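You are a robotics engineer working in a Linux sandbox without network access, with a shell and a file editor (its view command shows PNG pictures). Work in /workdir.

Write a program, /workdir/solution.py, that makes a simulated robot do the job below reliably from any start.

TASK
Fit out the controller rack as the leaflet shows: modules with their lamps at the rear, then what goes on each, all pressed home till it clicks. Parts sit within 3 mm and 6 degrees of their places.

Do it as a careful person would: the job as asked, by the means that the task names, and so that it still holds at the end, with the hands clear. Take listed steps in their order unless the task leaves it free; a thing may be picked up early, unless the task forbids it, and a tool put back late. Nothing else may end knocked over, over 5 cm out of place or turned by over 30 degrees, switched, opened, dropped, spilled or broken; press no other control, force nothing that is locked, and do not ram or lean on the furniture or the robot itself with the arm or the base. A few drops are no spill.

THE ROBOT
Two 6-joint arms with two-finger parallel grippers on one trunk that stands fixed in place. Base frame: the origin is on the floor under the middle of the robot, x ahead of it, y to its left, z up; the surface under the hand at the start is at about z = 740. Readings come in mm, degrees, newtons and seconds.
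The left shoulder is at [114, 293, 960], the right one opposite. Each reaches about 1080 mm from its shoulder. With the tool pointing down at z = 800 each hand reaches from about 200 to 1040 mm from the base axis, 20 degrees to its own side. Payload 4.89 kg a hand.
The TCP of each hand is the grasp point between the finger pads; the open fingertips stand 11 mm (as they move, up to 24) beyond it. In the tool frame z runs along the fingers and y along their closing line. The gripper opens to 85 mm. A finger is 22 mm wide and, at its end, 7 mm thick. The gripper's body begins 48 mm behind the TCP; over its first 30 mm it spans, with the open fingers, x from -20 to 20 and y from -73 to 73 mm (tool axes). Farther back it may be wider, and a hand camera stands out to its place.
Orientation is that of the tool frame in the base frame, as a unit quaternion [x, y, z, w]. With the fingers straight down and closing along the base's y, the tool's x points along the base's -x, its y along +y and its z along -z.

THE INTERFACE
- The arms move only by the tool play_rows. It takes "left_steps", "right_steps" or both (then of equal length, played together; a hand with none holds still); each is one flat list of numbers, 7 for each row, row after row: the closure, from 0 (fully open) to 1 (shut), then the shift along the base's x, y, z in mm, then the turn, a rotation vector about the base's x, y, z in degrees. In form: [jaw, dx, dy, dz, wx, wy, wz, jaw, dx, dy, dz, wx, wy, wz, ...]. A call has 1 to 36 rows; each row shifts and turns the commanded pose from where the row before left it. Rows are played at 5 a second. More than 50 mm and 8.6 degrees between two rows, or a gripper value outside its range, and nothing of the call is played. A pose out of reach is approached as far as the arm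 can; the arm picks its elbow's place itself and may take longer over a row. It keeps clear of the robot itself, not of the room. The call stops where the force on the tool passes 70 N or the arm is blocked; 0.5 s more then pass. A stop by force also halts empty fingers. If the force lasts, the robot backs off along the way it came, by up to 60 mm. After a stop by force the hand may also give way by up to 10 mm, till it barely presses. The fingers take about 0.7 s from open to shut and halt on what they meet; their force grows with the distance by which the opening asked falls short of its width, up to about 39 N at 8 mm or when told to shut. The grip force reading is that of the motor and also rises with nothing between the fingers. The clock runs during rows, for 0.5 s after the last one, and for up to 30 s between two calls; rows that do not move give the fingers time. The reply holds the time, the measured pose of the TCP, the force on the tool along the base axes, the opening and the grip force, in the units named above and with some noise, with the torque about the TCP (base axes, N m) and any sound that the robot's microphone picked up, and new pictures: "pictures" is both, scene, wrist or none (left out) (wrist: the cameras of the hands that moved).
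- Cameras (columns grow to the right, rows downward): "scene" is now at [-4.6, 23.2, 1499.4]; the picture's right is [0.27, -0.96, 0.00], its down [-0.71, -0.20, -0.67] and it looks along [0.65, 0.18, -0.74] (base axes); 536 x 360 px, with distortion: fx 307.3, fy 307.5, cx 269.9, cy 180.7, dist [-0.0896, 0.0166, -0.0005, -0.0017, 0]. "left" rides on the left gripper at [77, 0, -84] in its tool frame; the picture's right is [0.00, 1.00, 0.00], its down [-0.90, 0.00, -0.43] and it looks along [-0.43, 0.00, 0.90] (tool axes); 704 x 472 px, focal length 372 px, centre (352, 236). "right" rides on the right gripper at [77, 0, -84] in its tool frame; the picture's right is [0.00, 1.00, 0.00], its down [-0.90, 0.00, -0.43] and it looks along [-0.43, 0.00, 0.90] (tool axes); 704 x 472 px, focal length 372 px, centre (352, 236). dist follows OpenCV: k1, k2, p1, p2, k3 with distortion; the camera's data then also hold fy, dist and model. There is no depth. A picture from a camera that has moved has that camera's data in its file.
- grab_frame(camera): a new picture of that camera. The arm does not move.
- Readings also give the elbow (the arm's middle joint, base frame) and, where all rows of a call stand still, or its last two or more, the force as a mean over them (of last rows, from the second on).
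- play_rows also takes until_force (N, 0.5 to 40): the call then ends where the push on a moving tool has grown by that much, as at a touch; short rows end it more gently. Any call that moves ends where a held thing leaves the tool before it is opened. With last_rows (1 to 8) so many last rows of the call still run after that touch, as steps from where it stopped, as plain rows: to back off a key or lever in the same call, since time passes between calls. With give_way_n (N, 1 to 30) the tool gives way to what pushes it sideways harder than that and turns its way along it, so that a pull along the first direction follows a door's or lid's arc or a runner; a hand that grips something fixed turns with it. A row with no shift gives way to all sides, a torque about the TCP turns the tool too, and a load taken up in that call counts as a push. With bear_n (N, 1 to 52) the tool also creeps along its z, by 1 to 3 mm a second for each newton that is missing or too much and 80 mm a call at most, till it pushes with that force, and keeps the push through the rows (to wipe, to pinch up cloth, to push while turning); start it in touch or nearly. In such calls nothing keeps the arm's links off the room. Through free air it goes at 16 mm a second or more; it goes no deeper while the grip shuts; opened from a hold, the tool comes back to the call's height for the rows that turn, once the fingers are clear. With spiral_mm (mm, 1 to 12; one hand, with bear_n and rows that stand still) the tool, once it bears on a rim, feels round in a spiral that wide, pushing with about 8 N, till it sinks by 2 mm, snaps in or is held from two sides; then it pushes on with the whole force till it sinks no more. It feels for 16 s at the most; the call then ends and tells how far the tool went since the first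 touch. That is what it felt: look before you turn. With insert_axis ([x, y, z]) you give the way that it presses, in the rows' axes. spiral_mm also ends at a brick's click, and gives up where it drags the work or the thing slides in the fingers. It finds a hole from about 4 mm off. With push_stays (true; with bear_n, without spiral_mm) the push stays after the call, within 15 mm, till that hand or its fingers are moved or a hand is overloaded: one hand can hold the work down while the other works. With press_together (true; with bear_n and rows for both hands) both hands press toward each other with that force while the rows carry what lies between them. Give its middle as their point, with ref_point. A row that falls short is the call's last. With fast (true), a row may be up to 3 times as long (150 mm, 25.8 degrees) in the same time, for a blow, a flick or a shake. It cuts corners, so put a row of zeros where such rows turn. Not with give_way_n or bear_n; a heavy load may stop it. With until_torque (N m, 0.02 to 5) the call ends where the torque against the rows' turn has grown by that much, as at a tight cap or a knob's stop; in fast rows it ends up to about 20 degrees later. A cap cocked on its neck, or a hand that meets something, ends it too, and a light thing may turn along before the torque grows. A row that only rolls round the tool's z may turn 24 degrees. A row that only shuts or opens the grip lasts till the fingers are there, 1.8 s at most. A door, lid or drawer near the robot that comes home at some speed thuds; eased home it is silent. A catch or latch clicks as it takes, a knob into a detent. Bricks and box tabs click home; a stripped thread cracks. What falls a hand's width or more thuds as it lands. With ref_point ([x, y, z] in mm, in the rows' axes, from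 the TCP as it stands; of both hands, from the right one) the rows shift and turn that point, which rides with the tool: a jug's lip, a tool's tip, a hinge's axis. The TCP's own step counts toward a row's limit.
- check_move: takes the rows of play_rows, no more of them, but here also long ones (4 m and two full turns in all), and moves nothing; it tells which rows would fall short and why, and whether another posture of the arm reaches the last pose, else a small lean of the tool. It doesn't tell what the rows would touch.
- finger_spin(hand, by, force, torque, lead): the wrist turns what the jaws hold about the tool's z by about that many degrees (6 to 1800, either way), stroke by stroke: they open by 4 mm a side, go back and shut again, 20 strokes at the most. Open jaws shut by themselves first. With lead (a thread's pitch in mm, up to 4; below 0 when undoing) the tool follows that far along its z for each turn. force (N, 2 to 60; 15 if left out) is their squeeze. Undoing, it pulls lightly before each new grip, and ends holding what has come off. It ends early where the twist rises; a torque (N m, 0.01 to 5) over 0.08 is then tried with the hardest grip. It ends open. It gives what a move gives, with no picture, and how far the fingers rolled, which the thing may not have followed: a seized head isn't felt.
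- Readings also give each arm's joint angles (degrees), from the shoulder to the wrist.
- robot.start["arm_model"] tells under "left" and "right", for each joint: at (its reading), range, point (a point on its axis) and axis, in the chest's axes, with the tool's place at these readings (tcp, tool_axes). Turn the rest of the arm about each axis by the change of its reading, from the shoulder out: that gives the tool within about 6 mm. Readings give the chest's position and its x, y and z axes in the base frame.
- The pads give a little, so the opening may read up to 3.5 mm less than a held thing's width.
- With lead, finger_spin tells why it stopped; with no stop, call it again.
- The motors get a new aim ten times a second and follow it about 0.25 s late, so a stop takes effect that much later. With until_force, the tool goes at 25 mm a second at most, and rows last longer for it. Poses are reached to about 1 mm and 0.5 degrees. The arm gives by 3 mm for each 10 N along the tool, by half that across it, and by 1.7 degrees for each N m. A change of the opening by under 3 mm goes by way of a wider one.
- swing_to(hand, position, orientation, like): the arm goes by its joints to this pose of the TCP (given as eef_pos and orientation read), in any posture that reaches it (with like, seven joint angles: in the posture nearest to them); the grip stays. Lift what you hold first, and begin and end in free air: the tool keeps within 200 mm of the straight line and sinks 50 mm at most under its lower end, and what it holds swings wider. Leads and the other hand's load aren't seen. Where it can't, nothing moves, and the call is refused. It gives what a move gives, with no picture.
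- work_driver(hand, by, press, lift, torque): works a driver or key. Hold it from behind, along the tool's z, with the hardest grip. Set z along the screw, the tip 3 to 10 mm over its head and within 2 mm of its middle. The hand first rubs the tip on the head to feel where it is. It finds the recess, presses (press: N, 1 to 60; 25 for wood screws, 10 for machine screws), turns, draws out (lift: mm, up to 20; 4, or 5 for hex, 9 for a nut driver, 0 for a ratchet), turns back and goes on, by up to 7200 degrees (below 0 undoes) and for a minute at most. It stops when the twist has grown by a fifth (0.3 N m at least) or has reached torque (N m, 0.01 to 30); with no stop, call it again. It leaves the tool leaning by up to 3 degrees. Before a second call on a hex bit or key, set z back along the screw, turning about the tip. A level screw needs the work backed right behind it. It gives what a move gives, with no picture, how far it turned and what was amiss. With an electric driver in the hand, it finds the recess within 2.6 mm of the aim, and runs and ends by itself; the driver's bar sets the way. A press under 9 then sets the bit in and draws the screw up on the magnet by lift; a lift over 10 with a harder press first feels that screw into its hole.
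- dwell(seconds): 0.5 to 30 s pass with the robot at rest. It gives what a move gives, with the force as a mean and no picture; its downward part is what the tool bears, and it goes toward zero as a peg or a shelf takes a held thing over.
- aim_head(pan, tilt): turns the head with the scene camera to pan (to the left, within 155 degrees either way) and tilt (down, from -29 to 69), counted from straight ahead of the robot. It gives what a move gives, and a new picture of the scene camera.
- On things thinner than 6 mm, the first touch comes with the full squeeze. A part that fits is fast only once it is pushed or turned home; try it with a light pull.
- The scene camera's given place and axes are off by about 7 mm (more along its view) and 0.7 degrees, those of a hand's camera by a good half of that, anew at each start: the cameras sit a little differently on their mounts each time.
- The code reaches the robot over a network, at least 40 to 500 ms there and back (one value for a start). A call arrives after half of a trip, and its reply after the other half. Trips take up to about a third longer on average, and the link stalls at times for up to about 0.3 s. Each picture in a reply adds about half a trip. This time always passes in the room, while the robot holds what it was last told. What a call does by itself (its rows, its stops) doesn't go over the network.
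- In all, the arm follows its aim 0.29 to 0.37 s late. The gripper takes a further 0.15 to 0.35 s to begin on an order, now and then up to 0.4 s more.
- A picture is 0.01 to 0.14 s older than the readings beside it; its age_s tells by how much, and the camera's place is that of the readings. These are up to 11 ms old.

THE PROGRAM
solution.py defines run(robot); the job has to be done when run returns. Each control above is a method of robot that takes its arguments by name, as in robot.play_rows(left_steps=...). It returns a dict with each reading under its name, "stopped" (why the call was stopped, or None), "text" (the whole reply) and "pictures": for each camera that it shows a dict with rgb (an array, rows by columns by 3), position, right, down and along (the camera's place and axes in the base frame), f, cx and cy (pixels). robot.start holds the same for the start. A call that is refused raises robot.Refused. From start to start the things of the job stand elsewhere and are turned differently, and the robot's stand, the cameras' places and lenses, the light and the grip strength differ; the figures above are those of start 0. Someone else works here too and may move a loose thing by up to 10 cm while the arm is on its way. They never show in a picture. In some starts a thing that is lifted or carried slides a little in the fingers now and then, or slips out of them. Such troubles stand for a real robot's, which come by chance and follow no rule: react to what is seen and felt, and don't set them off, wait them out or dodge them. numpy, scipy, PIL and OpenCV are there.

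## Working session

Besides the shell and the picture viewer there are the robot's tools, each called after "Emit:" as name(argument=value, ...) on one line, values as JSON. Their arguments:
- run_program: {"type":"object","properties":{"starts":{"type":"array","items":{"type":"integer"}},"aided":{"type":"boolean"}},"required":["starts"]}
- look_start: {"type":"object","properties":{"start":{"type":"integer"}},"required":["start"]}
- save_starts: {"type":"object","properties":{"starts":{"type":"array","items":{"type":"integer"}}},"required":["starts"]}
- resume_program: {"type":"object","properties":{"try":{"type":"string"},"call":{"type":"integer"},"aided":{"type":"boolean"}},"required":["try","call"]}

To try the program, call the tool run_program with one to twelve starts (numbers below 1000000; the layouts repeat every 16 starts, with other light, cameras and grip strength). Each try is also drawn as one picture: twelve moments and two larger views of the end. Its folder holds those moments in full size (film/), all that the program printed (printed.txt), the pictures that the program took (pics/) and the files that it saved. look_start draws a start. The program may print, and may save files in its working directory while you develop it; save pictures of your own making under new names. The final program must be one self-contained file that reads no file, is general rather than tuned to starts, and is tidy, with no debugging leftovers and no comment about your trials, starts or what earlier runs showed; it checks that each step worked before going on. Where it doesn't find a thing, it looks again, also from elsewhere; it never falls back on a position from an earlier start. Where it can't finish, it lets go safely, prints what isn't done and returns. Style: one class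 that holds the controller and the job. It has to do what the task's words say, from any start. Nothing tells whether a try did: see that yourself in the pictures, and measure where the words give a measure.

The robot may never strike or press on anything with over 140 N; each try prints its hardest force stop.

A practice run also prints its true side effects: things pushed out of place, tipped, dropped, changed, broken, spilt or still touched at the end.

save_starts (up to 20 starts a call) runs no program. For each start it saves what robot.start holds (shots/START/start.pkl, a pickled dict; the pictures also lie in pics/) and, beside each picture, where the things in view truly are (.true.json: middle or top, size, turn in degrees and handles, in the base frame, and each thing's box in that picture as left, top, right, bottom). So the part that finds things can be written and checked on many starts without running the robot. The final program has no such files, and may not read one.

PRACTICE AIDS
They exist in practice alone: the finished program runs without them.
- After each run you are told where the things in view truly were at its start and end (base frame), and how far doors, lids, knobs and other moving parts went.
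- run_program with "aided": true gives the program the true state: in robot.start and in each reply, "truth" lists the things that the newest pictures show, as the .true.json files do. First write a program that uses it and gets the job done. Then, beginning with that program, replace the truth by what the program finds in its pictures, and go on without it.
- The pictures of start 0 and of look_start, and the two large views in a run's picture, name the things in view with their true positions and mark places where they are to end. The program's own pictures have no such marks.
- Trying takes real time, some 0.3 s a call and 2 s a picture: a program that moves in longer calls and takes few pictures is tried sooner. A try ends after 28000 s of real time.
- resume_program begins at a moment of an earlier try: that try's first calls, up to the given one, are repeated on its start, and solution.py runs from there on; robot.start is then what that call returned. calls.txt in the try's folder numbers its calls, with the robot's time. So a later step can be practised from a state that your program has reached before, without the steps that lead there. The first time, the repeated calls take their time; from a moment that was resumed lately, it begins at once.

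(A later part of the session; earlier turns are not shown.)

Emit:
run_program(starts=[408,409,410,411,412,413,414,415])

```text
start 408: the program ran to its end; ended at 992 s after 549 calls; force stops 0; side effects: none; picture: runs/025_start408/film.png
truly, at the start (base frame, mm): power module middle [849.0, 393.0, 774.0], turned 70.0 degrees; processor module middle [754.0, 139.0, 778.0], turned 1.0 degrees; input module middle [683.0, 238.0, 782.0], turned -90.0 degrees; output module middle [654.0, 391.0, 782.0], turned 162.0 degrees; analogue module middle [653.0, 106.0, 782.0], turned 146.0 degrees; counter module middle [706.0, 360.0, 782.0], turned -12.0 degrees; power connector middle [607.0, 315.0, 759.0], turned -100.0 degrees; memory cartridge middle [495.0, 491.0, 751.0], turned -68.0 degrees; terminal block middle [609.0, 203.0, 759.0], turned -29.0 degrees; terminal block middle [508.0, 15.0, 751.0], turned 83.0 degrees; terminal block middle [477.0, 383.0, 751.0], turned -61.0 degrees; terminal block middle [550.0, 307.0, 759.0], turned 159.0 degrees; controller rack middle [645.0, -85.0, 756.0], turned -90.0 degrees; controller leaflet middle [893.0, 21.0, 873.0], turned -88.0 degrees; module board middle [635.0, 260.0, 744.0], turned -90.0 degrees
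truly, at the end (base frame, mm): power module middle [645.0, 2.0, 798.0], turned -90.0 degrees; processor module middle [645.0, -53.0, 798.0], turned -90.0 degrees; input module middle [645.0, -97.0, 798.0], turned -89.0 degrees; output module middle [645.0, -125.0, 798.0], turned -90.0 degrees; analogue module middle [645.0, -154.0, 798.0], turned -90.0 degrees; counter module middle [645.0, -183.0, 798.0], turned -90.0 degrees; power connector middle [640.0, 1.0, 837.0], turned -90.0 degrees; memory cartridge middle [640.0, -53.0, 837.0], turned -89.0 degrees; terminal block middle [640.0, -154.0, 837.0], turned -90.0 degrees; terminal block middle [640.0, -97.0, 837.0], turned -90.0 degrees; terminal block middle [640.0, -183.0, 837.0], turned 90.0 degrees; terminal block middle [640.0, -126.0, 837.0], turned -90.0 degrees
The counter module has slipped from the fingers.
The memory cartridge has slipped from the fingers.
The memory cartridge has slipped from the fingers.

start 409: the program ran to its end; ended at 918 s after 460 calls; force stops 0; side effects: none; picture: runs/025_start409/film.png
truly, at the start (base frame, mm): power module middle [783.0, 303.0, 782.0], turned -90.0 degrees; processor module middle [812.0, 74.0, 782.0], turned -94.0 degrees; input module middle [736.0, 138.0, 782.0], turned -20.0 degrees; output module middle [648.0, 329.0, 782.0], turned -167.0 degrees; analogue module middle [741.0, 58.0, 782.0], turned -35.0 degrees; counter module middle [940.0, 236.0, 774.0], turned 13.0 degrees; power connector middle [651.0, 67.0, 759.0], turned -179.0 degrees; memory cartridge middle [607.0, 49.0, 751.0], turned -101.0 degrees; terminal block middle [687.0, 201.0, 759.0], turned -70.0 degrees; terminal block middle [592.0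, 247.0, 751.0], turned -47.0 degrees; terminal block middle [597.0, 93.0, 751.0], turned 73.0 degrees; terminal block middle [892.0, 345.0, 751.0], turned 165.0 degrees; controller rack middle [745.0, -135.0, 756.0], turned -90.0 degrees; controller leaflet middle [961.0, -45.0, 873.0], turned -90.0 degrees; module board middle [735.0, 210.0, 744.0], turned -90.0 degrees
truly, at the end (base frame, mm): power module middle [745.0, -48.0, 798.0], turned -90.0 degrees; processor module middle [745.0, -103.0, 798.0], turned -90.0 degrees; input module middle [745.0, -147.0, 798.0], turned -91.0 degrees; output module middle [745.0, -175.0, 798.0], turned -90.0 degrees; analogue module middle [745.0, -204.0, 798.0], turned -90.0 degrees; counter module middle [745.0, -234.0, 798.0], turned -90.0 degrees; power connector middle [740.0, -48.0, 837.0], turned 90.0 degrees; memory cartridge middle [740.0, -103.0, 837.0], turned 90.0 degrees; terminal block middle [740.0, -175.0, 837.0], turned -90.0 degrees; terminal block middle [740.0, -234.0, 837.0], turned 90.0 degrees; terminal block middle [740.0, -204.0, 837.0], turned 90.0 degrees; terminal block middle [740.0, -147.0, 837.0], turned -90.0 degrees

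start 410: the program ran to its end; ended at 867 s after 393 calls; force stops 0; side effects: none; picture: runs/025_start410/film.png
truly, at the start (base frame, mm): power module middle [701.0, 288.0, 782.0], turned 76.0 degrees; processor module middle [714.0, 119.0, 782.0], turned -17.0 degrees; input module middle [683.0, 188.0, 782.0], turned -90.0 degrees; output module middle [785.0, 348.0, 774.0], turned -128.0 degrees; analogue module middle [621.0, 70.0, 782.0], turned -141.0 degrees; counter module middle [804.0, 223.0, 774.0], turned -82.0 degrees; power connector middle [710.0, 59.0, 759.0], turned -118.0 degrees; memory cartridge middle [617.0, 345.0, 759.0], turned 11.0 degrees; terminal block middle [534.0, 325.0, 756.0], turned -68.0 degrees; terminal block middle [494.0, 111.0, 751.0], turned -104.0 degrees; terminal block middle [531.0, 156.0, 755.0], turned 112.0 degrees; terminal block middle [546.0, 207.0, 759.0], turned 38.0 degrees; controller rack middle [645.0, -135.0, 756.0], turned -90.0 degrees; controller leaflet middle [874.0, -25.0, 873.0], turned -91.0 degrees; hose plug middle [748.0, 442.0, 746.0], turned 90.0 degrees; hose plug middle [748.0, 478.0, 746.0], turned -90.0 degrees
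truly, at the end (base frame, mm): power module middle [645.0, -48.0, 798.0], turned -90.0 degrees; processor module middle [645.0, -103.0, 798.0], turned -90.0 degrees; input module middle [645.0, -147.0, 798.0], turned -90.0 degrees; output module middle [645.0, -176.0, 798.0], turned -90.0 degrees; analogue module middle [645.0, -204.0, 798.0], turned -90.0 degrees; counter module middle [645.0, -233.0, 798.0], turned -90.0 degrees; power connector middle [640.0, -48.0, 837.0], turned 90.0 degrees; memory cartridge middle [640.0, -103.0, 837.0], turned -90.0 degrees; terminal block middle [640.0, -204.0, 837.0], turned 90.0 degrees; terminal block middle [640.0, -233.0, 837.0], turned 90.0 degrees; terminal block middle [640.0, -147.0, 837.0], turned -90.0 degrees; terminal block middle [640.0, -176.0, 837.0], turned 90.0 degrees

start 411: the program ran to its end; ended at 858 s after 450 calls; force stops 0; side effects: none; picture: runs/025_start411/film.png
truly, at the start (base frame, mm): power module middle [705.0, 315.0, 778.0], turned -84.0 degrees; processor module middle [608.0, 140.0, 782.0], turned 16.0 degrees; input module middle [755.0, 248.0, 774.0], turned 95.0 degrees; output module middle [567.0, 376.0, 782.0], turned -130.0 degrees; analogue module middle [657.0, 66.0, 782.0], turned -57.0 degrees; counter module middle [618.0, 274.0, 782.0], turned -127.0 degrees; power connector middle [652.0, 486.0, 751.0], turned -168.0 degrees; memory cartridge middle [461.0, 300.0, 751.0], turned -77.0 degrees; terminal block middle [777.0, 289.0, 751.0], turned -93.0 degrees; terminal block middle [700.0, 145.0, 751.0], turned 169.0 degrees; terminal block middle [452.0, 197.0, 751.0], turned -98.0 degrees; terminal block middle [496.0, 262.0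, 759.0], turned -160.0 degrees; controller rack middle [595.0, -135.0, 756.0], turned -90.0 degrees; controller leaflet middle [840.0, -42.0, 873.0], turned -89.0 degrees; module board middle [585.0, 210.0, 744.0], turned -90.0 degrees; hose plug middle [698.0, 442.0, 746.0], turned 90.0 degrees
truly, at the end (base frame, mm): power module middle [595.0, -48.0, 798.0], turned -89.0 degrees; processor module middle [595.0, -103.0, 798.0], turned -90.0 degrees; input module middle [595.0, -147.0, 798.0], turned -90.0 degrees; output module middle [595.0, -175.0, 798.0], turned -90.0 degrees; analogue module middle [595.0, -204.0, 798.0], turned -90.0 degrees; counter module middle [595.0, -233.0, 798.0], turned -90.0 degrees; power connector middle [589.0, -48.0, 837.0], turned -90.0 degrees; memory cartridge middle [590.0, -103.0, 837.0], turned 91.0 degrees; terminal block middle [590.0, -233.0, 837.0], turned -90.0 degrees; terminal block middle [590.0, -175.0, 837.0], turned -90.0 degrees; terminal block middle [590.0, -204.0, 837.0], turned 90.0 degrees; terminal block middle [590.0, -147.0, 837.0], turned -90.0 degrees

start 412: the program ran to its end; ended at 970 s after 456 calls; force stops 0; side effects: none; picture: runs/025_start412/film.png
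truly, at the start (base frame, mm): power module middle [761.0, 316.0, 774.0], turned 51.0 degrees; processor module middle [683.0, 121.0, 782.0], turned -90.0 degrees; input module middle [683.0, 188.0, 782.0], turned -90.0 degrees; output module middle [648.0, 376.0, 782.0], turned -123.0 degrees; analogue module middle [666.0, 43.0, 782.0], turned -5.0 degrees; counter module middle [633.0, 273.0, 782.0], turned 90.0 degrees; power connector middle [548.0, 136.0, 759.0], turned 29.0 degrees; memory cartridge middle [585.0, 220.0, 759.0], turned -55.0 degrees; terminal block middle [534.0, 446.0, 751.0], turned 104.0 degrees; terminal block middle [469.0, 227.0, 751.0], turned -89.0 degrees; terminal block middle [538.0, 12.0, 751.0], turned -132.0 degrees; controller rack middle [645.0, -135.0, 756.0], turned -90.0 degrees; module board middle [635.0, 210.0, 744.0], turned -90.0 degrees; controller leaflet middle [892.0, -15.0, 873.0], turned -89.0 degrees; hose plug middle [748.0, 442.0, 746.0], turned 90.0 degrees; hose plug middle [748.0, 478.0, 746.0], turned -90.0 degrees
truly, at the end (base frame, mm): power module middle [645.0, -48.0, 798.0], turned -90.0 degrees; processor module middle [645.0, -103.0, 798.0], turned -90.0 degrees; input module middle [645.0, -147.0, 798.0], turned -89.0 degrees; output module middle [645.0, -175.0, 798.0], turned -90.0 degrees; analogue module middle [645.0, -205.0, 798.0], turned -90.0 degrees; counter module middle [645.0, -233.0, 798.0], turned -90.0 degrees; power connector middle [640.0, -48.0, 837.0], turned -89.0 degrees; memory cartridge middle [640.0, -103.0, 837.0], turned 90.0 degrees; terminal block middle [640.0, -233.0, 837.0], turned -89.0 degrees; terminal block middle [640.0, -147.0, 837.0], turned -90.0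 degrees; terminal block middle [640.0, -175.0, 837.0], turned 90.0 degrees; terminal block middle [640.0, -205.0, 837.0], turned 91.0 degrees

start 413: the program ran to its end; ended at 866 s after 437 calls; force stops 0; side effects: none; picture: runs/025_start413/film.png
truly, at the start (base frame, mm): power module middle [622.0, 417.0, 782.0], turned 88.0 degrees; processor module middle [633.0, 221.0, 782.0], turned -90.0 degrees; input module middle [633.0, 288.0, 782.0], turned -90.0 degrees; output module middle [552.0, 573.0, 774.0], turned 151.0 degrees; analogue module middle [666.0, 148.0, 782.0], turned -99.0 degrees; counter module middle [792.0, 312.0, 774.0], turned 91.0 degrees; power connector middle [768.0, 351.0, 751.0], turned -69.0 degrees; memory cartridge middle [483.0, 318.0, 751.0], turned -64.0 degrees; terminal block middle [497.0, 84.0, 751.0], turned -28.0 degrees; terminal block middle [433.0, 478.0, 751.0], turned 131.0 degrees; terminal block middle [430.0, 224.0, 751.0], turned -127.0 degrees; terminal block middle [612.0, 340.0, 759.0], turned -29.0 degrees; controller rack middle [595.0, -35.0, 756.0], turned -90.0 degrees; hose plug middle [698.0, 578.0, 746.0], turned -90.0 degrees; hose plug middle [698.0, 542.0, 746.0], turned 90.0 degrees; hose plug middle [698.0, 607.0, 746.0], turned 90.0 degrees
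truly, at the end (base frame, mm): power module middle [595.0, 52.0, 798.0], turned -90.0 degrees; processor module middle [595.0, -3.0, 798.0], turned -90.0 degrees; input module middle [595.0, -47.0, 798.0], turned -90.0 degrees; output module middle [595.0, -76.0, 798.0], turned -90.0 degrees; analogue module middle [595.0, -104.0, 798.0], turned -90.0 degrees; counter module middle [595.0, -133.0, 798.0], turned -90.0 degrees; power connector middle [590.0, 52.0, 837.0], turned -91.0 degrees; memory cartridge middle [590.0, -3.0, 837.0], turned 90.0 degrees; terminal block middle [590.0, -133.0, 837.0], turned 89.0 degrees; terminal block middle [590.0, -76.0, 837.0], turned -90.0 degrees; terminal block middle [590.0, -104.0, 837.0], turned -90.0 degrees; terminal block middle [590.0, -47.0, 837.0], turned 90.0 degrees

start 414: the program ran to its end; ended at 957 s after 516 calls; force stops 0; side effects: none; picture: runs/025_start414/film.png
truly, at the start (base frame, mm): power module middle [785.0, 297.0, 774.0], turned 80.0 degrees; processor module middle [683.0, 171.0, 782.0], turned -90.0 degrees; input module middle [616.0, 213.0, 782.0], turned 21.0 degrees; output module middle [668.0, 390.0, 782.0], turned -50.0 degrees; analogue module middle [683.0, 104.0, 782.0], turned -90.0 degrees; counter module middle [683.0, 290.0, 782.0], turned -90.0 degrees; power connector middle [756.0, 124.0, 751.0], turned -18.0 degrees; memory cartridge middle [808.0, 385.0, 751.0], turned -140.0 degrees; terminal block middle [754.0, 212.0, 751.0], turned -163.0 degrees; terminal block middle [624.0, 337.0, 759.0], turned 79.0 degrees; terminal block middle [538.0, 427.0, 757.0], turned 112.0 degrees; terminal block middle [624.0, 118.0, 759.0], turned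 -11.0 degrees; controller rack middle [645.0, -85.0, 756.0], turned -90.0 degrees; controller leaflet middle [885.0, 38.0, 873.0], turned -89.0 degrees; module board middle [635.0, 260.0, 744.0], turned -90.0 degrees
truly, at the end (base frame, mm): power module middle [645.0, 2.0, 798.0], turned -90.0 degrees; processor module middle [645.0, -53.0, 798.0], turned -90.0 degrees; input module middle [645.0, -97.0, 798.0], turned -90.0 degrees; output module middle [645.0, -125.0, 798.0], turned -90.0 degrees; analogue module middle [645.0, -154.0, 798.0], turned -90.0 degrees; counter module middle [645.0, -183.0, 798.0], turned -90.0 degrees; power connector middle [640.0, 2.0, 837.0], turned 90.0 degrees; memory cartridge middle [640.0, -53.0, 837.0], turned 90.0 degrees; terminal block middle [640.0, -154.0, 837.0], turned 90.0 degrees; terminal block middle [640.0, -125.0, 837.0], turned -91.0 degrees; terminal block middle [640.0, -97.0, 837.0], turned -90.0 degrees; terminal block middle [640.0, -183.0, 837.0], turned -90.0 degrees
The input module has slipped from the fingers.
The input module has slipped from the fingers.

start 415: the program ran to its end; ended at 919 s after 470 calls; force stops 0; side effects: none; picture: runs/025_start415/film.png
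truly, at the start (base frame, mm): power module middle [643.0, 368.0, 782.0], turned 157.0 degrees; processor module middle [733.0, 171.0, 782.0], turned -90.0 degrees; input module middle [703.0, 290.0, 782.0], turned -122.0 degrees; output module middle [700.0, 513.0, 774.0], turned -116.0 degrees; analogue module middle [756.0, 93.0, 782.0], turned 120.0 degrees; counter module middle [878.0, 334.0, 774.0], turned 123.0 degrees; power connector middle [571.0, 280.0, 747.0], turned 104.0 degrees; memory cartridge middle [945.0, 374.0, 751.0], turned 57.0 degrees; terminal block middle [596.0, 506.0, 751.0], turned 84.0 degrees; terminal block middle [484.0, 188.0, 751.0], turned -119.0 degrees; terminal block middle [672.0, 86.0, 759.0], turned 13.0 degrees; terminal block middle [557.0, 191.0, 751.0], turned -141.0 degrees; controller rack middle [695.0, -85.0, 756.0], turned -90.0 degrees; module board middle [685.0, 260.0, 744.0], turned -90.0 degrees; controller leaflet middle [934.0, 76.0, 873.0], turned -89.0 degrees
truly, at the end (base frame, mm): power module middle [695.0, 2.0, 798.0], turned -90.0 degrees; processor module middle [695.0, -53.0, 798.0], turned -90.0 degrees; input module middle [695.0, -97.0, 798.0], turned -90.0 degrees; output module middle [695.0, -125.0, 798.0], turned -90.0 degrees; analogue module middle [695.0, -154.0, 798.0], turned -90.0 degrees; counter module middle [695.0, -183.0, 798.0], turned -90.0 degrees; power connector middle [690.0, 2.0, 837.0], turned -90.0 degrees; memory cartridge middle [690.0, -53.0, 837.0], turned -90.0 degrees; terminal block middle [690.0, -97.0, 837.0], turned -90.0 degrees; terminal block middle [690.0, -183.0, 837.0], turned 90.0 degrees; terminal block middle [690.0, -154.0, 837.0], turned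 -90.0 degrees; terminal block middle [690.0, -125.0, 837.0], turned 90.0 degrees
```

Emit:
run_program(starts=[400,401,402,403,404,405,406,407])

```text
start 400: the program ran to its end; ended at 805 s after 424 calls; force stops 0; side effects: none; picture: runs/026_start400/film.png
truly, at the start (base frame, mm): power module middle [619.0, 304.0, 782.0], turned -132.0 degrees; processor module middle [645.0, 124.0, 782.0], turned 144.0 degrees; input module middle [633.0, 188.0, 782.0], turned -90.0 degrees; output module middle [535.0, 369.0, 782.0], turned -21.0 degrees; analogue module middle [598.0, 36.0, 782.0], turned 108.0 degrees; counter module middle [778.0, 242.0, 774.0], turned 47.0 degrees; power connector middle [505.0, 131.0, 759.0], turned -47.0 degrees; memory cartridge middle [688.0, 1.0, 751.0], turned 148.0 degrees; terminal block middle [682.0, 416.0, 746.0], turned 88.0 degrees; terminal block middle [572.0, 199.0, 759.0], turned -54.0 degrees; terminal block middle [715.0, 206.0, 751.0], turned -42.0 degrees; terminal block middle [425.0, 389.0, 751.0], turned 104.0 degrees; hose plug middle [698.0, 442.0, 746.0], turned 90.0 degrees; controller rack middle [595.0, -135.0, 756.0], turned -90.0 degrees; hose plug middle [698.0, 478.0, 746.0], turned -90.0 degrees; hose plug middle [698.0, 507.0, 746.0], turned 90.0 degrees
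truly, at the end (base frame, mm): power module middle [595.0, -48.0, 798.0], turned -90.0 degrees; processor module middle [595.0, -103.0, 798.0], turned -90.0 degrees; input module middle [595.0, -147.0, 798.0], turned -90.0 degrees; output module middle [595.0, -176.0, 798.0], turned -90.0 degrees; analogue module middle [595.0, -204.0, 798.0], turned -90.0 degrees; counter module middle [595.0, -233.0, 798.0], turned -90.0 degrees; power connector middle [590.0, -48.0, 837.0], turned -90.0 degrees; memory cartridge middle [590.0, -103.0, 837.0], turned 90.0 degrees; terminal block middle [590.0, -147.0, 837.0], turned -90.0 degrees; terminal block middle [590.0, -233.0, 837.0], turned 90.0 degrees; terminal block middle [590.0, -205.0, 837.0], turned -90.0 degrees; terminal block middle [590.0, -176.0, 837.0], turned 90.0 degrees

start 401: the program ran to its end; ended at 1259 s after 609 calls; force stops 0; side effects: none; picture: runs/026_start401/film.png
truly, at the start (base frame, mm): power module middle [783.0, 353.0, 782.0], turned -90.0 degrees; processor module middle [800.0, 145.0, 782.0], turned 40.0 degrees; input module middle [771.0, 247.0, 782.0], turned 149.0 degrees; output module middle [783.0, 416.0, 782.0], turned -90.0 degrees; analogue module middle [771.0, 54.0, 768.0], turned 84.0 degrees; counter module middle [559.0, 259.0, 774.0], turned -50.0 degrees; power connector middle [703.0, 466.0, 751.0], turned 90.0 degrees; memory cartridge middle [659.0, 358.0, 759.0], turned -122.0 degrees; terminal block middle [730.0, 406.0, 759.0], turned 25.0 degrees; terminal block middle [588.0, 148.0, 751.0], turned -179.0 degrees; terminal block middle [652.0, 499.0, 751.0], turned 168.0 degrees; terminal block middle [626.0, 72.0, 746.0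], turned -34.0 degrees; controller rack middle [745.0, -85.0, 756.0], turned -90.0 degrees
truly, at the end (base frame, mm): power module middle [745.0, 1.0, 798.0], turned -90.0 degrees; processor module middle [745.0, -53.0, 798.0], turned -90.0 degrees; input module middle [745.0, -97.0, 798.0], turned -90.0 degrees; output module middle [745.0, -125.0, 798.0], turned -90.0 degrees; analogue module middle [745.0, -154.0, 798.0], turned -90.0 degrees; counter module middle [745.0, -183.0, 798.0], turned -90.0 degrees; power connector middle [740.0, 1.0, 838.0], turned 90.0 degrees; memory cartridge middle [740.0, -53.0, 837.0], turned -90.0 degrees; terminal block middle [740.0, -125.0, 837.0], turned 90.0 degrees; terminal block middle [740.0, -184.0, 837.0], turned 91.0 degrees; terminal block middle [740.0, -155.0, 837.0], turned 90.0 degrees; terminal block middle [740.0, -96.0, 837.0], turned 90.0 degrees

start 402: the program ran to its end; ended at 1110 s after 602 calls; force stops 0; side effects: none; picture: runs/026_start402/film.png
truly, at the start (base frame, mm): power module middle [866.0, 359.0, 774.0], turned 146.0 degrees; processor module middle [733.0, 121.0, 782.0], turned -90.0 degrees; input module middle [774.0, 195.0, 782.0], turned -105.0 degrees; output module middle [660.0, 447.0, 751.0], turned 96.0 degrees; analogue module middle [733.0, 54.0, 782.0], turned -90.0 degrees; counter module middle [916.0, 271.0, 774.0], turned 107.0 degrees; power connector middle [656.0, 513.0, 751.0], turned -127.0 degrees; terminal block middle [556.0, -7.0, 751.0], turned -100.0 degrees; terminal block middle [521.0, 287.0, 751.0], turned -40.0 degrees; terminal block middle [577.0, 162.0, 751.0], turned 24.0 degrees; terminal block middle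 [622.0, 186.0, 759.0], turned 85.0 degrees; controller rack middle [695.0, -135.0, 756.0], turned -90.0 degrees; module board middle [685.0, 210.0, 744.0], turned -90.0 degrees; hose plug middle [798.0, 442.0, 746.0], turned 90.0 degrees; hose plug middle [798.0, 478.0, 746.0], turned -90.0 degrees; hose plug middle [798.0, 507.0, 746.0], turned 90.0 degrees
truly, at the end (base frame, mm): power module middle [695.0, -48.0, 798.0], turned -90.0 degrees; processor module middle [695.0, -103.0, 798.0], turned -90.0 degrees; input module middle [695.0, -147.0, 798.0], turned -90.0 degrees; output module middle [695.0, -175.0, 798.0], turned -90.0 degrees; analogue module middle [695.0, -204.0, 798.0], turned -90.0 degrees; counter module middle [695.0, -233.0, 798.0], turned -90.0 degrees; power connector middle [690.0, -48.0, 837.0], turned -90.0 degrees; memory cartridge middle [690.0, -102.0, 837.0], turned -90.0 degrees; terminal block middle [690.0, -232.0, 837.0], turned -90.0 degrees; terminal block middle [690.0, -204.0, 837.0], turned -91.0 degrees; terminal block middle [690.0, -175.0, 837.0], turned 90.0 degrees; terminal block middle [690.0, -147.0, 837.0], turned -90.0 degrees

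start 403: the program ran to its end; ended at 779 s after 449 calls; force stops 0; side effects: none; picture: runs/026_start403/film.png
truly, at the start (base frame, mm): power module middle [651.0, 414.0, 782.0], turned -89.0 degrees; processor module middle [674.0, 132.0, 782.0], turned 94.0 degrees; input module middle [661.0, 243.0, 782.0], turned 75.0 degrees; output module middle [555.0, 500.0, 774.0], turned -101.0 degrees; analogue module middle [589.0, 110.0, 782.0], turned -19.0 degrees; counter module middle [633.0, 290.0, 782.0], turned -90.0 degrees; power connector middle [498.0, 181.0, 759.0], turned -168.0 degrees; memory cartridge middle [565.0, 336.0, 759.0], turned 1.0 degrees; terminal block middle [468.0, 251.0, 751.0], turned 9.0 degrees; terminal block middle [696.0, 204.0, 746.0], turned -88.0 degrees; terminal block middle [483.0, 112.0, 756.0], turned -101.0 degrees; terminal block middle [544.0, 402.0, 759.0], turned 2.0 degrees; controller rack middle [595.0, -85.0, 756.0], turned -90.0 degrees; controller leaflet middle [834.0, 24.0, 873.0], turned -91.0 degrees; module board middle [585.0, 260.0, 744.0], turned -90.0 degrees; hose plug middle [698.0, 492.0, 746.0], turned 90.0 degrees
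truly, at the end (base frame, mm): power module middle [595.0, 2.0, 798.0], turned -90.0 degrees; processor module middle [595.0, -53.0, 798.0], turned -90.0 degrees; input module middle [595.0, -96.0, 798.0], turned -90.0 degrees; output module middle [595.0, -125.0, 798.0], turned -90.0 degrees; analogue module middle [595.0, -154.0, 798.0], turned -90.0 degrees; counter module middle [595.0, -183.0, 798.0], turned -90.0 degrees; power connector middle [590.0, 2.0, 837.0], turned 90.0 degrees; memory cartridge middle [590.0, -53.0, 837.0], turned 90.0 degrees; terminal block middle [590.0, -125.0, 837.0], turned 91.0 degrees; terminal block middle [590.0, -96.0, 837.0], turned 89.0 degrees; terminal block middle [590.0, -183.0, 838.0], turned 90.0 degrees; terminal block middle [590.0, -154.0, 837.0], turned -90.0 degrees

start 404: the program ran to its end; ended at 847 s after 508 calls; force stops 0; side effects: none; picture: runs/026_start404/film.png
truly, at the start (base frame, mm): power module middle [523.0, 369.0, 774.0], turned -82.0 degrees; processor module middle [732.0, 260.0, 782.0], turned -90.0 degrees; input module middle [793.0, 311.0, 774.0], turned 175.0 degrees; output module middle [691.0, 436.0, 782.0], turned 40.0 degrees; analogue module middle [682.0, 144.0, 782.0], turned 105.0 degrees; counter module middle [733.0, 340.0, 782.0], turned -90.0 degrees; power connector middle [786.0, 153.0, 755.0], turned -76.0 degrees; memory cartridge middle [664.0, 513.0, 751.0], turned -99.0 degrees; terminal block middle [550.0, 280.0, 751.0], turned -78.0 degrees; terminal block middle [770.0, 459.0, 759.0], turned 12.0 degrees; terminal block middle [770.0, 530.0, 751.0], turned -154.0 degrees; terminal block middle [628.0, 431.0, 759.0], turned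 121.0 degrees; controller rack middle [695.0, -35.0, 756.0], turned -90.0 degrees; module board middle [685.0, 310.0, 744.0], turned -90.0 degrees; hose plug middle [798.0, 542.0, 746.0], turned 90.0 degrees; hose plug middle [798.0, 578.0, 746.0], turned -90.0 degrees
truly, at the end (base frame, mm): power module middle [695.0, 52.0, 798.0], turned -90.0 degrees; processor module middle [695.0, -3.0, 798.0], turned -90.0 degrees; input module middle [695.0, -47.0, 798.0], turned -90.0 degrees; output module middle [695.0, -76.0, 798.0], turned -90.0 degrees; analogue module middle [695.0, -104.0, 798.0], turned -90.0 degrees; counter module middle [695.0, -133.0, 798.0], turned -90.0 degrees; power connector middle [690.0, 52.0, 837.0], turned 90.0 degrees; memory cartridge middle [690.0, -3.0, 837.0], turned 90.0 degrees; terminal block middle [690.0, -104.0, 837.0], turned 90.0 degrees; terminal block middle [690.0, -76.0, 837.0], turned 90.0 degrees; terminal block middle [690.0, -47.0, 837.0], turned 91.0 degrees; terminal block middle [690.0, -133.0, 837.0], turned -90.0 degrees

start 405: the program ran to its end; ended at 963 s after 475 calls; force stops 0; side effects: none; picture: runs/026_start405/film.png
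truly, at the start (base frame, mm): power module middle [583.0, 303.0, 782.0], turned -90.0 degrees; processor module middle [617.0, 111.0, 782.0], turned 175.0 degrees; input module middle [694.0, 242.0, 774.0], turned 54.0 degrees; output module middle [697.0, 352.0, 774.0], turned -68.0 degrees; analogue module middle [564.0, 68.0, 782.0], turned 180.0 degrees; counter module middle [510.0, 283.0, 782.0], turned 118.0 degrees; power connector middle [458.0, 469.0, 751.0], turned 126.0 degrees; memory cartridge middle [451.0, 2.0, 751.0], turned 34.0 degrees; terminal block middle [596.0, 370.0, 759.0], turned 159.0 degrees; terminal block middle [371.0, 225.0, 751.0], turned -86.0 degrees; terminal block middle [452.0, 402.0, 746.0], turned -173.0 degrees; terminal block middle [430.0, -38.0, 751.0], turned 99.0 degrees; controller leaflet middle [794.0, -23.0, 873.0], turned -87.0 degrees; controller rack middle [545.0, -135.0, 756.0], turned -90.0 degrees; module board middle [535.0, 210.0, 744.0], turned -90.0 degrees; hose plug middle [648.0, 442.0, 746.0], turned 90.0 degrees
truly, at the end (base frame, mm): power module middle [545.0, -48.0, 798.0], turned -90.0 degrees; processor module middle [545.0, -103.0, 798.0], turned -90.0 degrees; input module middle [545.0, -147.0, 798.0], turned -90.0 degrees; output module middle [545.0, -175.0, 798.0], turned -90.0 degrees; analogue module middle [545.0, -205.0, 798.0], turned -90.0 degrees; counter module middle [545.0, -233.0, 798.0], turned -90.0 degrees; power connector middle [540.0, -48.0, 837.0], turned -90.0 degrees; memory cartridge middle [540.0, -103.0, 837.0], turned -90.0 degrees; terminal block middle [540.0, -233.0, 837.0], turned -89.0 degrees; terminal block middle [541.0, -175.0, 837.0], turned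 -90.0 degrees; terminal block middle [540.0, -147.0, 837.0], turned -90.0 degrees; terminal block middle [540.0, -205.0, 837.0], turned 91.0 degrees; hose plug middle [648.0, -472.0, 746.0], turned -90.0 degrees; hose plug middle [648.0, -508.0, 746.0], turned 90.0 degrees; module board middle [535.0, 210.0, 744.0], turned -90.0 degrees; hose plug middle [648.0, -537.0, 746.0], turned -90.0 degrees

start 406: the program ran to its end; ended at 746 s after 387 calls; force stops 0; side effects: none; picture: runs/026_start406/film.png
truly, at the start (base frame, mm): power module middle [652.0, 327.0, 782.0], turned 147.0 degrees; processor module middle [711.0, 117.0, 782.0], turned -18.0 degrees; input module middle [733.0, 188.0, 782.0], turned -90.0 degrees; output module middle [873.0, 249.0, 774.0], turned -58.0 degrees; analogue module middle [808.0, 82.0, 774.0], turned 10.0 degrees; counter module middle [733.0, 240.0, 782.0], turned -90.0 degrees; power connector middle [606.0, 40.0, 759.0], turned 50.0 degrees; memory cartridge middle [556.0, 23.0, 751.0], turned 14.0 degrees; terminal block middle [739.0, 35.0, 759.0], turned -54.0 degrees; terminal block middle [784.0, 140.0, 756.0], turned -78.0 degrees; terminal block middle [773.0, 287.0, 759.0], turned -169.0 degrees; terminal block middle [557.0, 157.0, 751.0], turned 63.0 degrees; module board middle [685.0, 210.0, 744.0], turned -90.0 degrees; controller rack middle [695.0, -135.0, 756.0], turned -90.0 degrees; hose plug middle [798.0, 442.0, 746.0], turned 90.0 degrees; hose plug middle [798.0, 478.0, 746.0], turned -90.0 degrees
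truly, at the end (base frame, mm): power module middle [695.0, -48.0, 798.0], turned -90.0 degrees; processor module middle [695.0, -103.0, 798.0], turned -90.0 degrees; input module middle [695.0, -147.0, 798.0], turned -90.0 degrees; output module middle [695.0, -176.0, 798.0], turned -90.0 degrees; analogue module middle [695.0, -204.0, 798.0], turned -90.0 degrees; counter module middle [695.0, -233.0, 798.0], turned -90.0 degrees; power connector middle [690.0, -48.0, 837.0], turned 90.0 degrees; memory cartridge middle [690.0, -103.0, 837.0], turned 90.0 degrees; terminal block middle [690.0, -205.0, 837.0], turned 90.0 degrees; terminal block middle [690.0, -147.0, 837.0], turned -90.0 degrees; terminal block middle [690.0, -233.0, 837.0], turned -90.0 degrees; terminal block middle [690.0, -176.0, 837.0], turned -90.0 degrees

start 407: the program ran to its end; ended at 941 s after 506 calls; force stops 0; side effects: none; picture: runs/026_start407/film.png
truly, at the start (base frame, mm): power module middle [842.0, 270.0, 774.0], turned -179.0 degrees; processor module middle [589.0, 117.0, 782.0], turned 12.0 degrees; input module middle [760.0, 160.0, 751.0], turned 150.0 degrees; output module middle [690.0, 325.0, 782.0], turned 71.0 degrees; analogue module middle [683.0, 54.0, 782.0], turned -90.0 degrees; counter module middle [683.0, 240.0, 782.0], turned -90.0 degrees; power connector middle [536.0, -59.0, 751.0], turned 84.0 degrees; memory cartridge middle [740.0, 357.0, 745.0], turned -122.0 degrees; terminal block middle [674.0, 153.0, 759.0], turned -139.0 degrees; terminal block middle [444.0, 57.0, 751.0], turned -54.0 degrees; terminal block middle [516.0, 281.0, 751.0], turned -137.0 degrees; terminal block middle [546.0, 180.0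, 759.0], turned -134.0 degrees; controller rack middle [645.0, -135.0, 756.0], turned -90.0 degrees; module board middle [635.0, 210.0, 744.0], turned -90.0 degrees; controller leaflet middle [880.0, -12.0, 873.0], turned -95.0 degrees
truly, at the end (base frame, mm): power module middle [645.0, -48.0, 798.0], turned -90.0 degrees; processor module middle [645.0, -103.0, 798.0], turned -90.0 degrees; input module middle [645.0, -147.0, 798.0], turned -89.0 degrees; output module middle [645.0, -176.0, 798.0], turned -90.0 degrees; analogue module middle [645.0, -204.0, 798.0], turned -90.0 degrees; counter module middle [645.0, -233.0, 798.0], turned -90.0 degrees; power connector middle [640.0, -48.0, 837.0], turned 91.0 degrees; memory cartridge middle [640.0, -103.0, 837.0], turned 90.0 degrees; terminal block middle [640.0, -204.0, 837.0], turned -90.0 degrees; terminal block middle [640.0, -233.0, 838.0], turned 90.0 degrees; terminal block middle [640.0, -146.0, 837.0], turned 90.0 degrees; terminal block middle [640.0, -176.0, 837.0], turned -90.0 degrees
```

```bash
cd /workdir && python - <<'E'
import glob,os,cv2,numpy as np
ims=[]
for s in (409,414):
    fs=sorted(glob.glob(f'runs/025_start{s}/pics/*.png'),key=lambda f:int(os.path.basename(f).split('_')[0]))
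    ims.append(np.concatenate([cv2.imread(f) for f in fs[-2:]],1))
cv2.imwrite('w/end.png',np.concatenate(ims,0))
E
```

```text
(no output)
```

View /workdir/w/end.png

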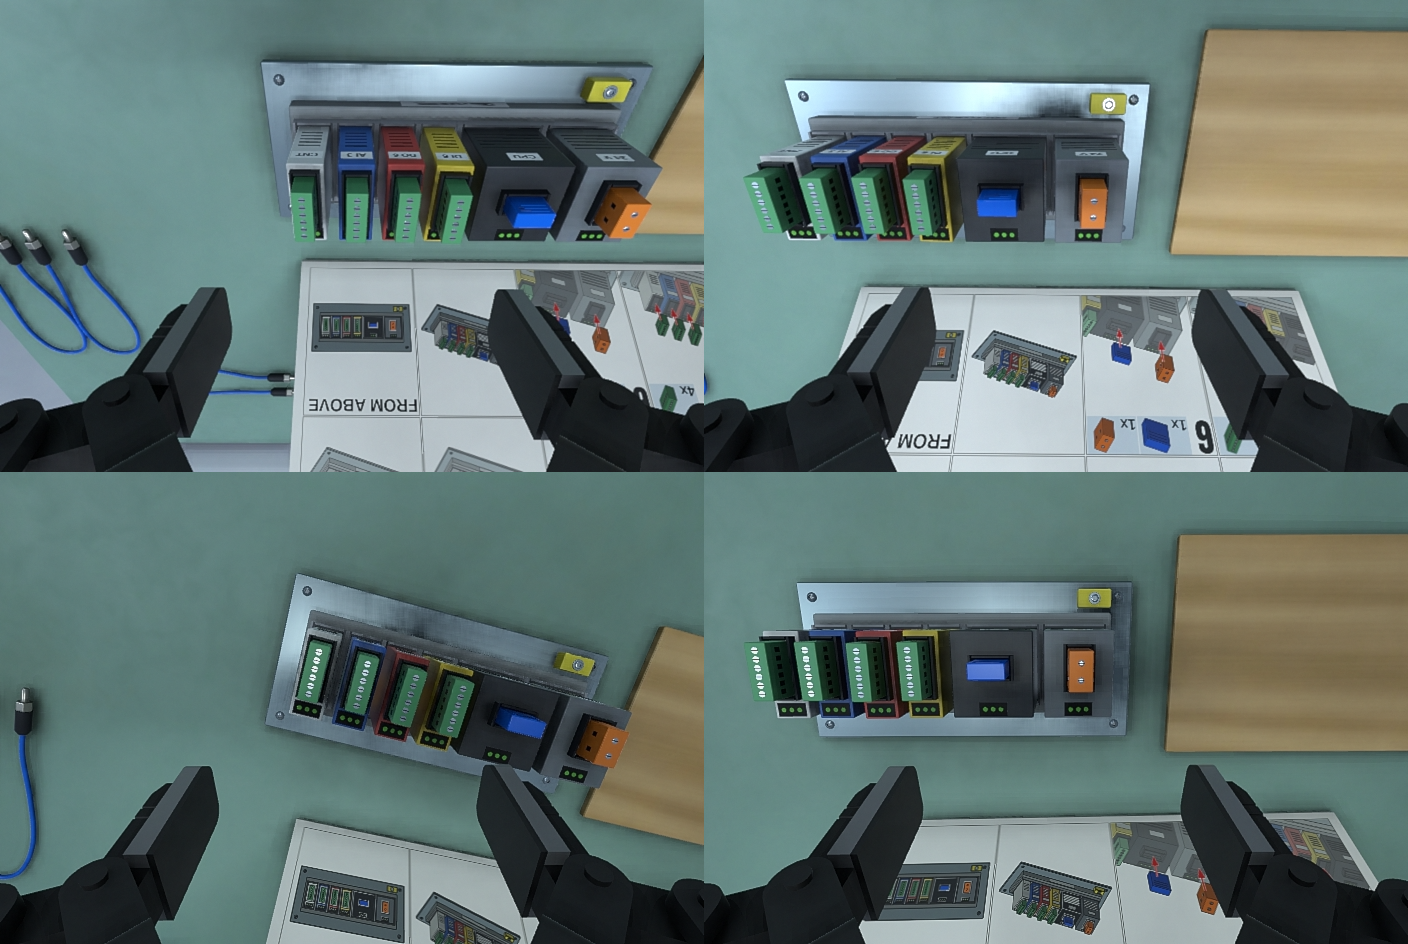

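```bash
cd /workdir && for d in runs/025_start* runs/026_start*; do printf "%s same=%s " $d $(cmp -s solution.py $d/solution.py && echo yes || echo NO); grep -cE "slipped" $d/printed.txt | tr '\n' ' '; grep -cE "Not done|Stopped early" $d/printed.txt; done; grep -nE "development|Proxy|pickle|truth" solution.py | wc -l; grep -c "^class " solution.py; cat runs/025_start408/printed.txt
```

```text
runs/025_start408 same=yes 3 0
runs/025_start409 same=yes 0 0
runs/025_start410 same=yes 0 0
runs/025_start411 same=yes 0 0
runs/025_start412 same=yes 0 0
runs/025_start413 same=yes 0 0
runs/025_start414 same=yes 2 0
runs/025_start415 same=yes 0 0
runs/026_start400 same=yes 0 0
runs/026_start401 same=yes 0 0
runs/026_start402 same=yes 0 0
runs/026_start403 same=yes 0 0
runs/026_start404 same=yes 0 0
runs/026_start405 same=yes 0 0
runs/026_start406 same=yes 0 0
runs/026_start407 same=yes 0 0
0
1
The counter module has slipped from the fingers.
The memory cartridge has slipped from the fingers.
The memory cartridge has slipped from the fingers.
```

View /workdir/runs/025_start408/film.png

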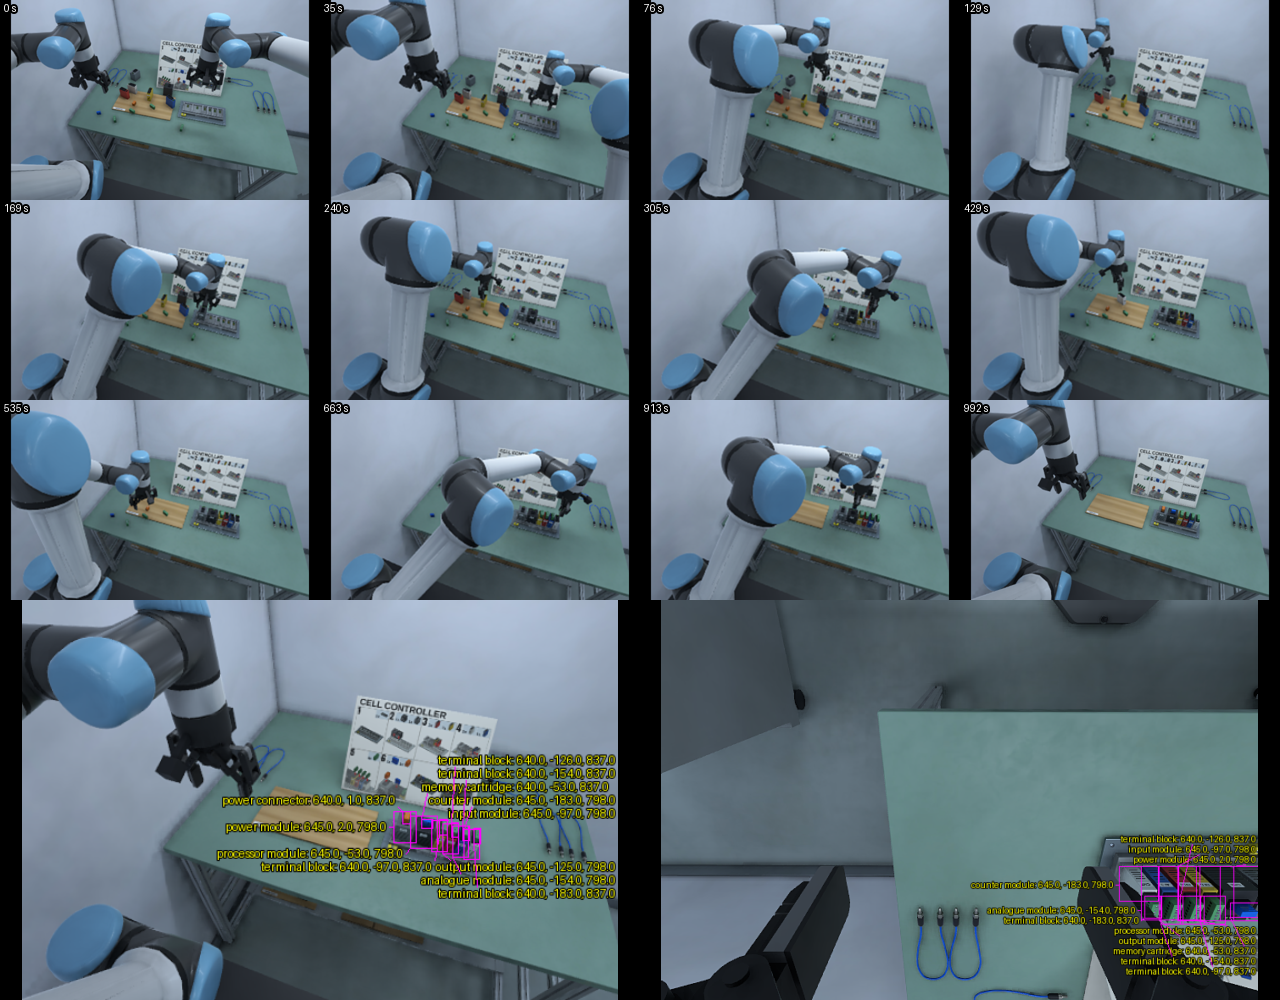

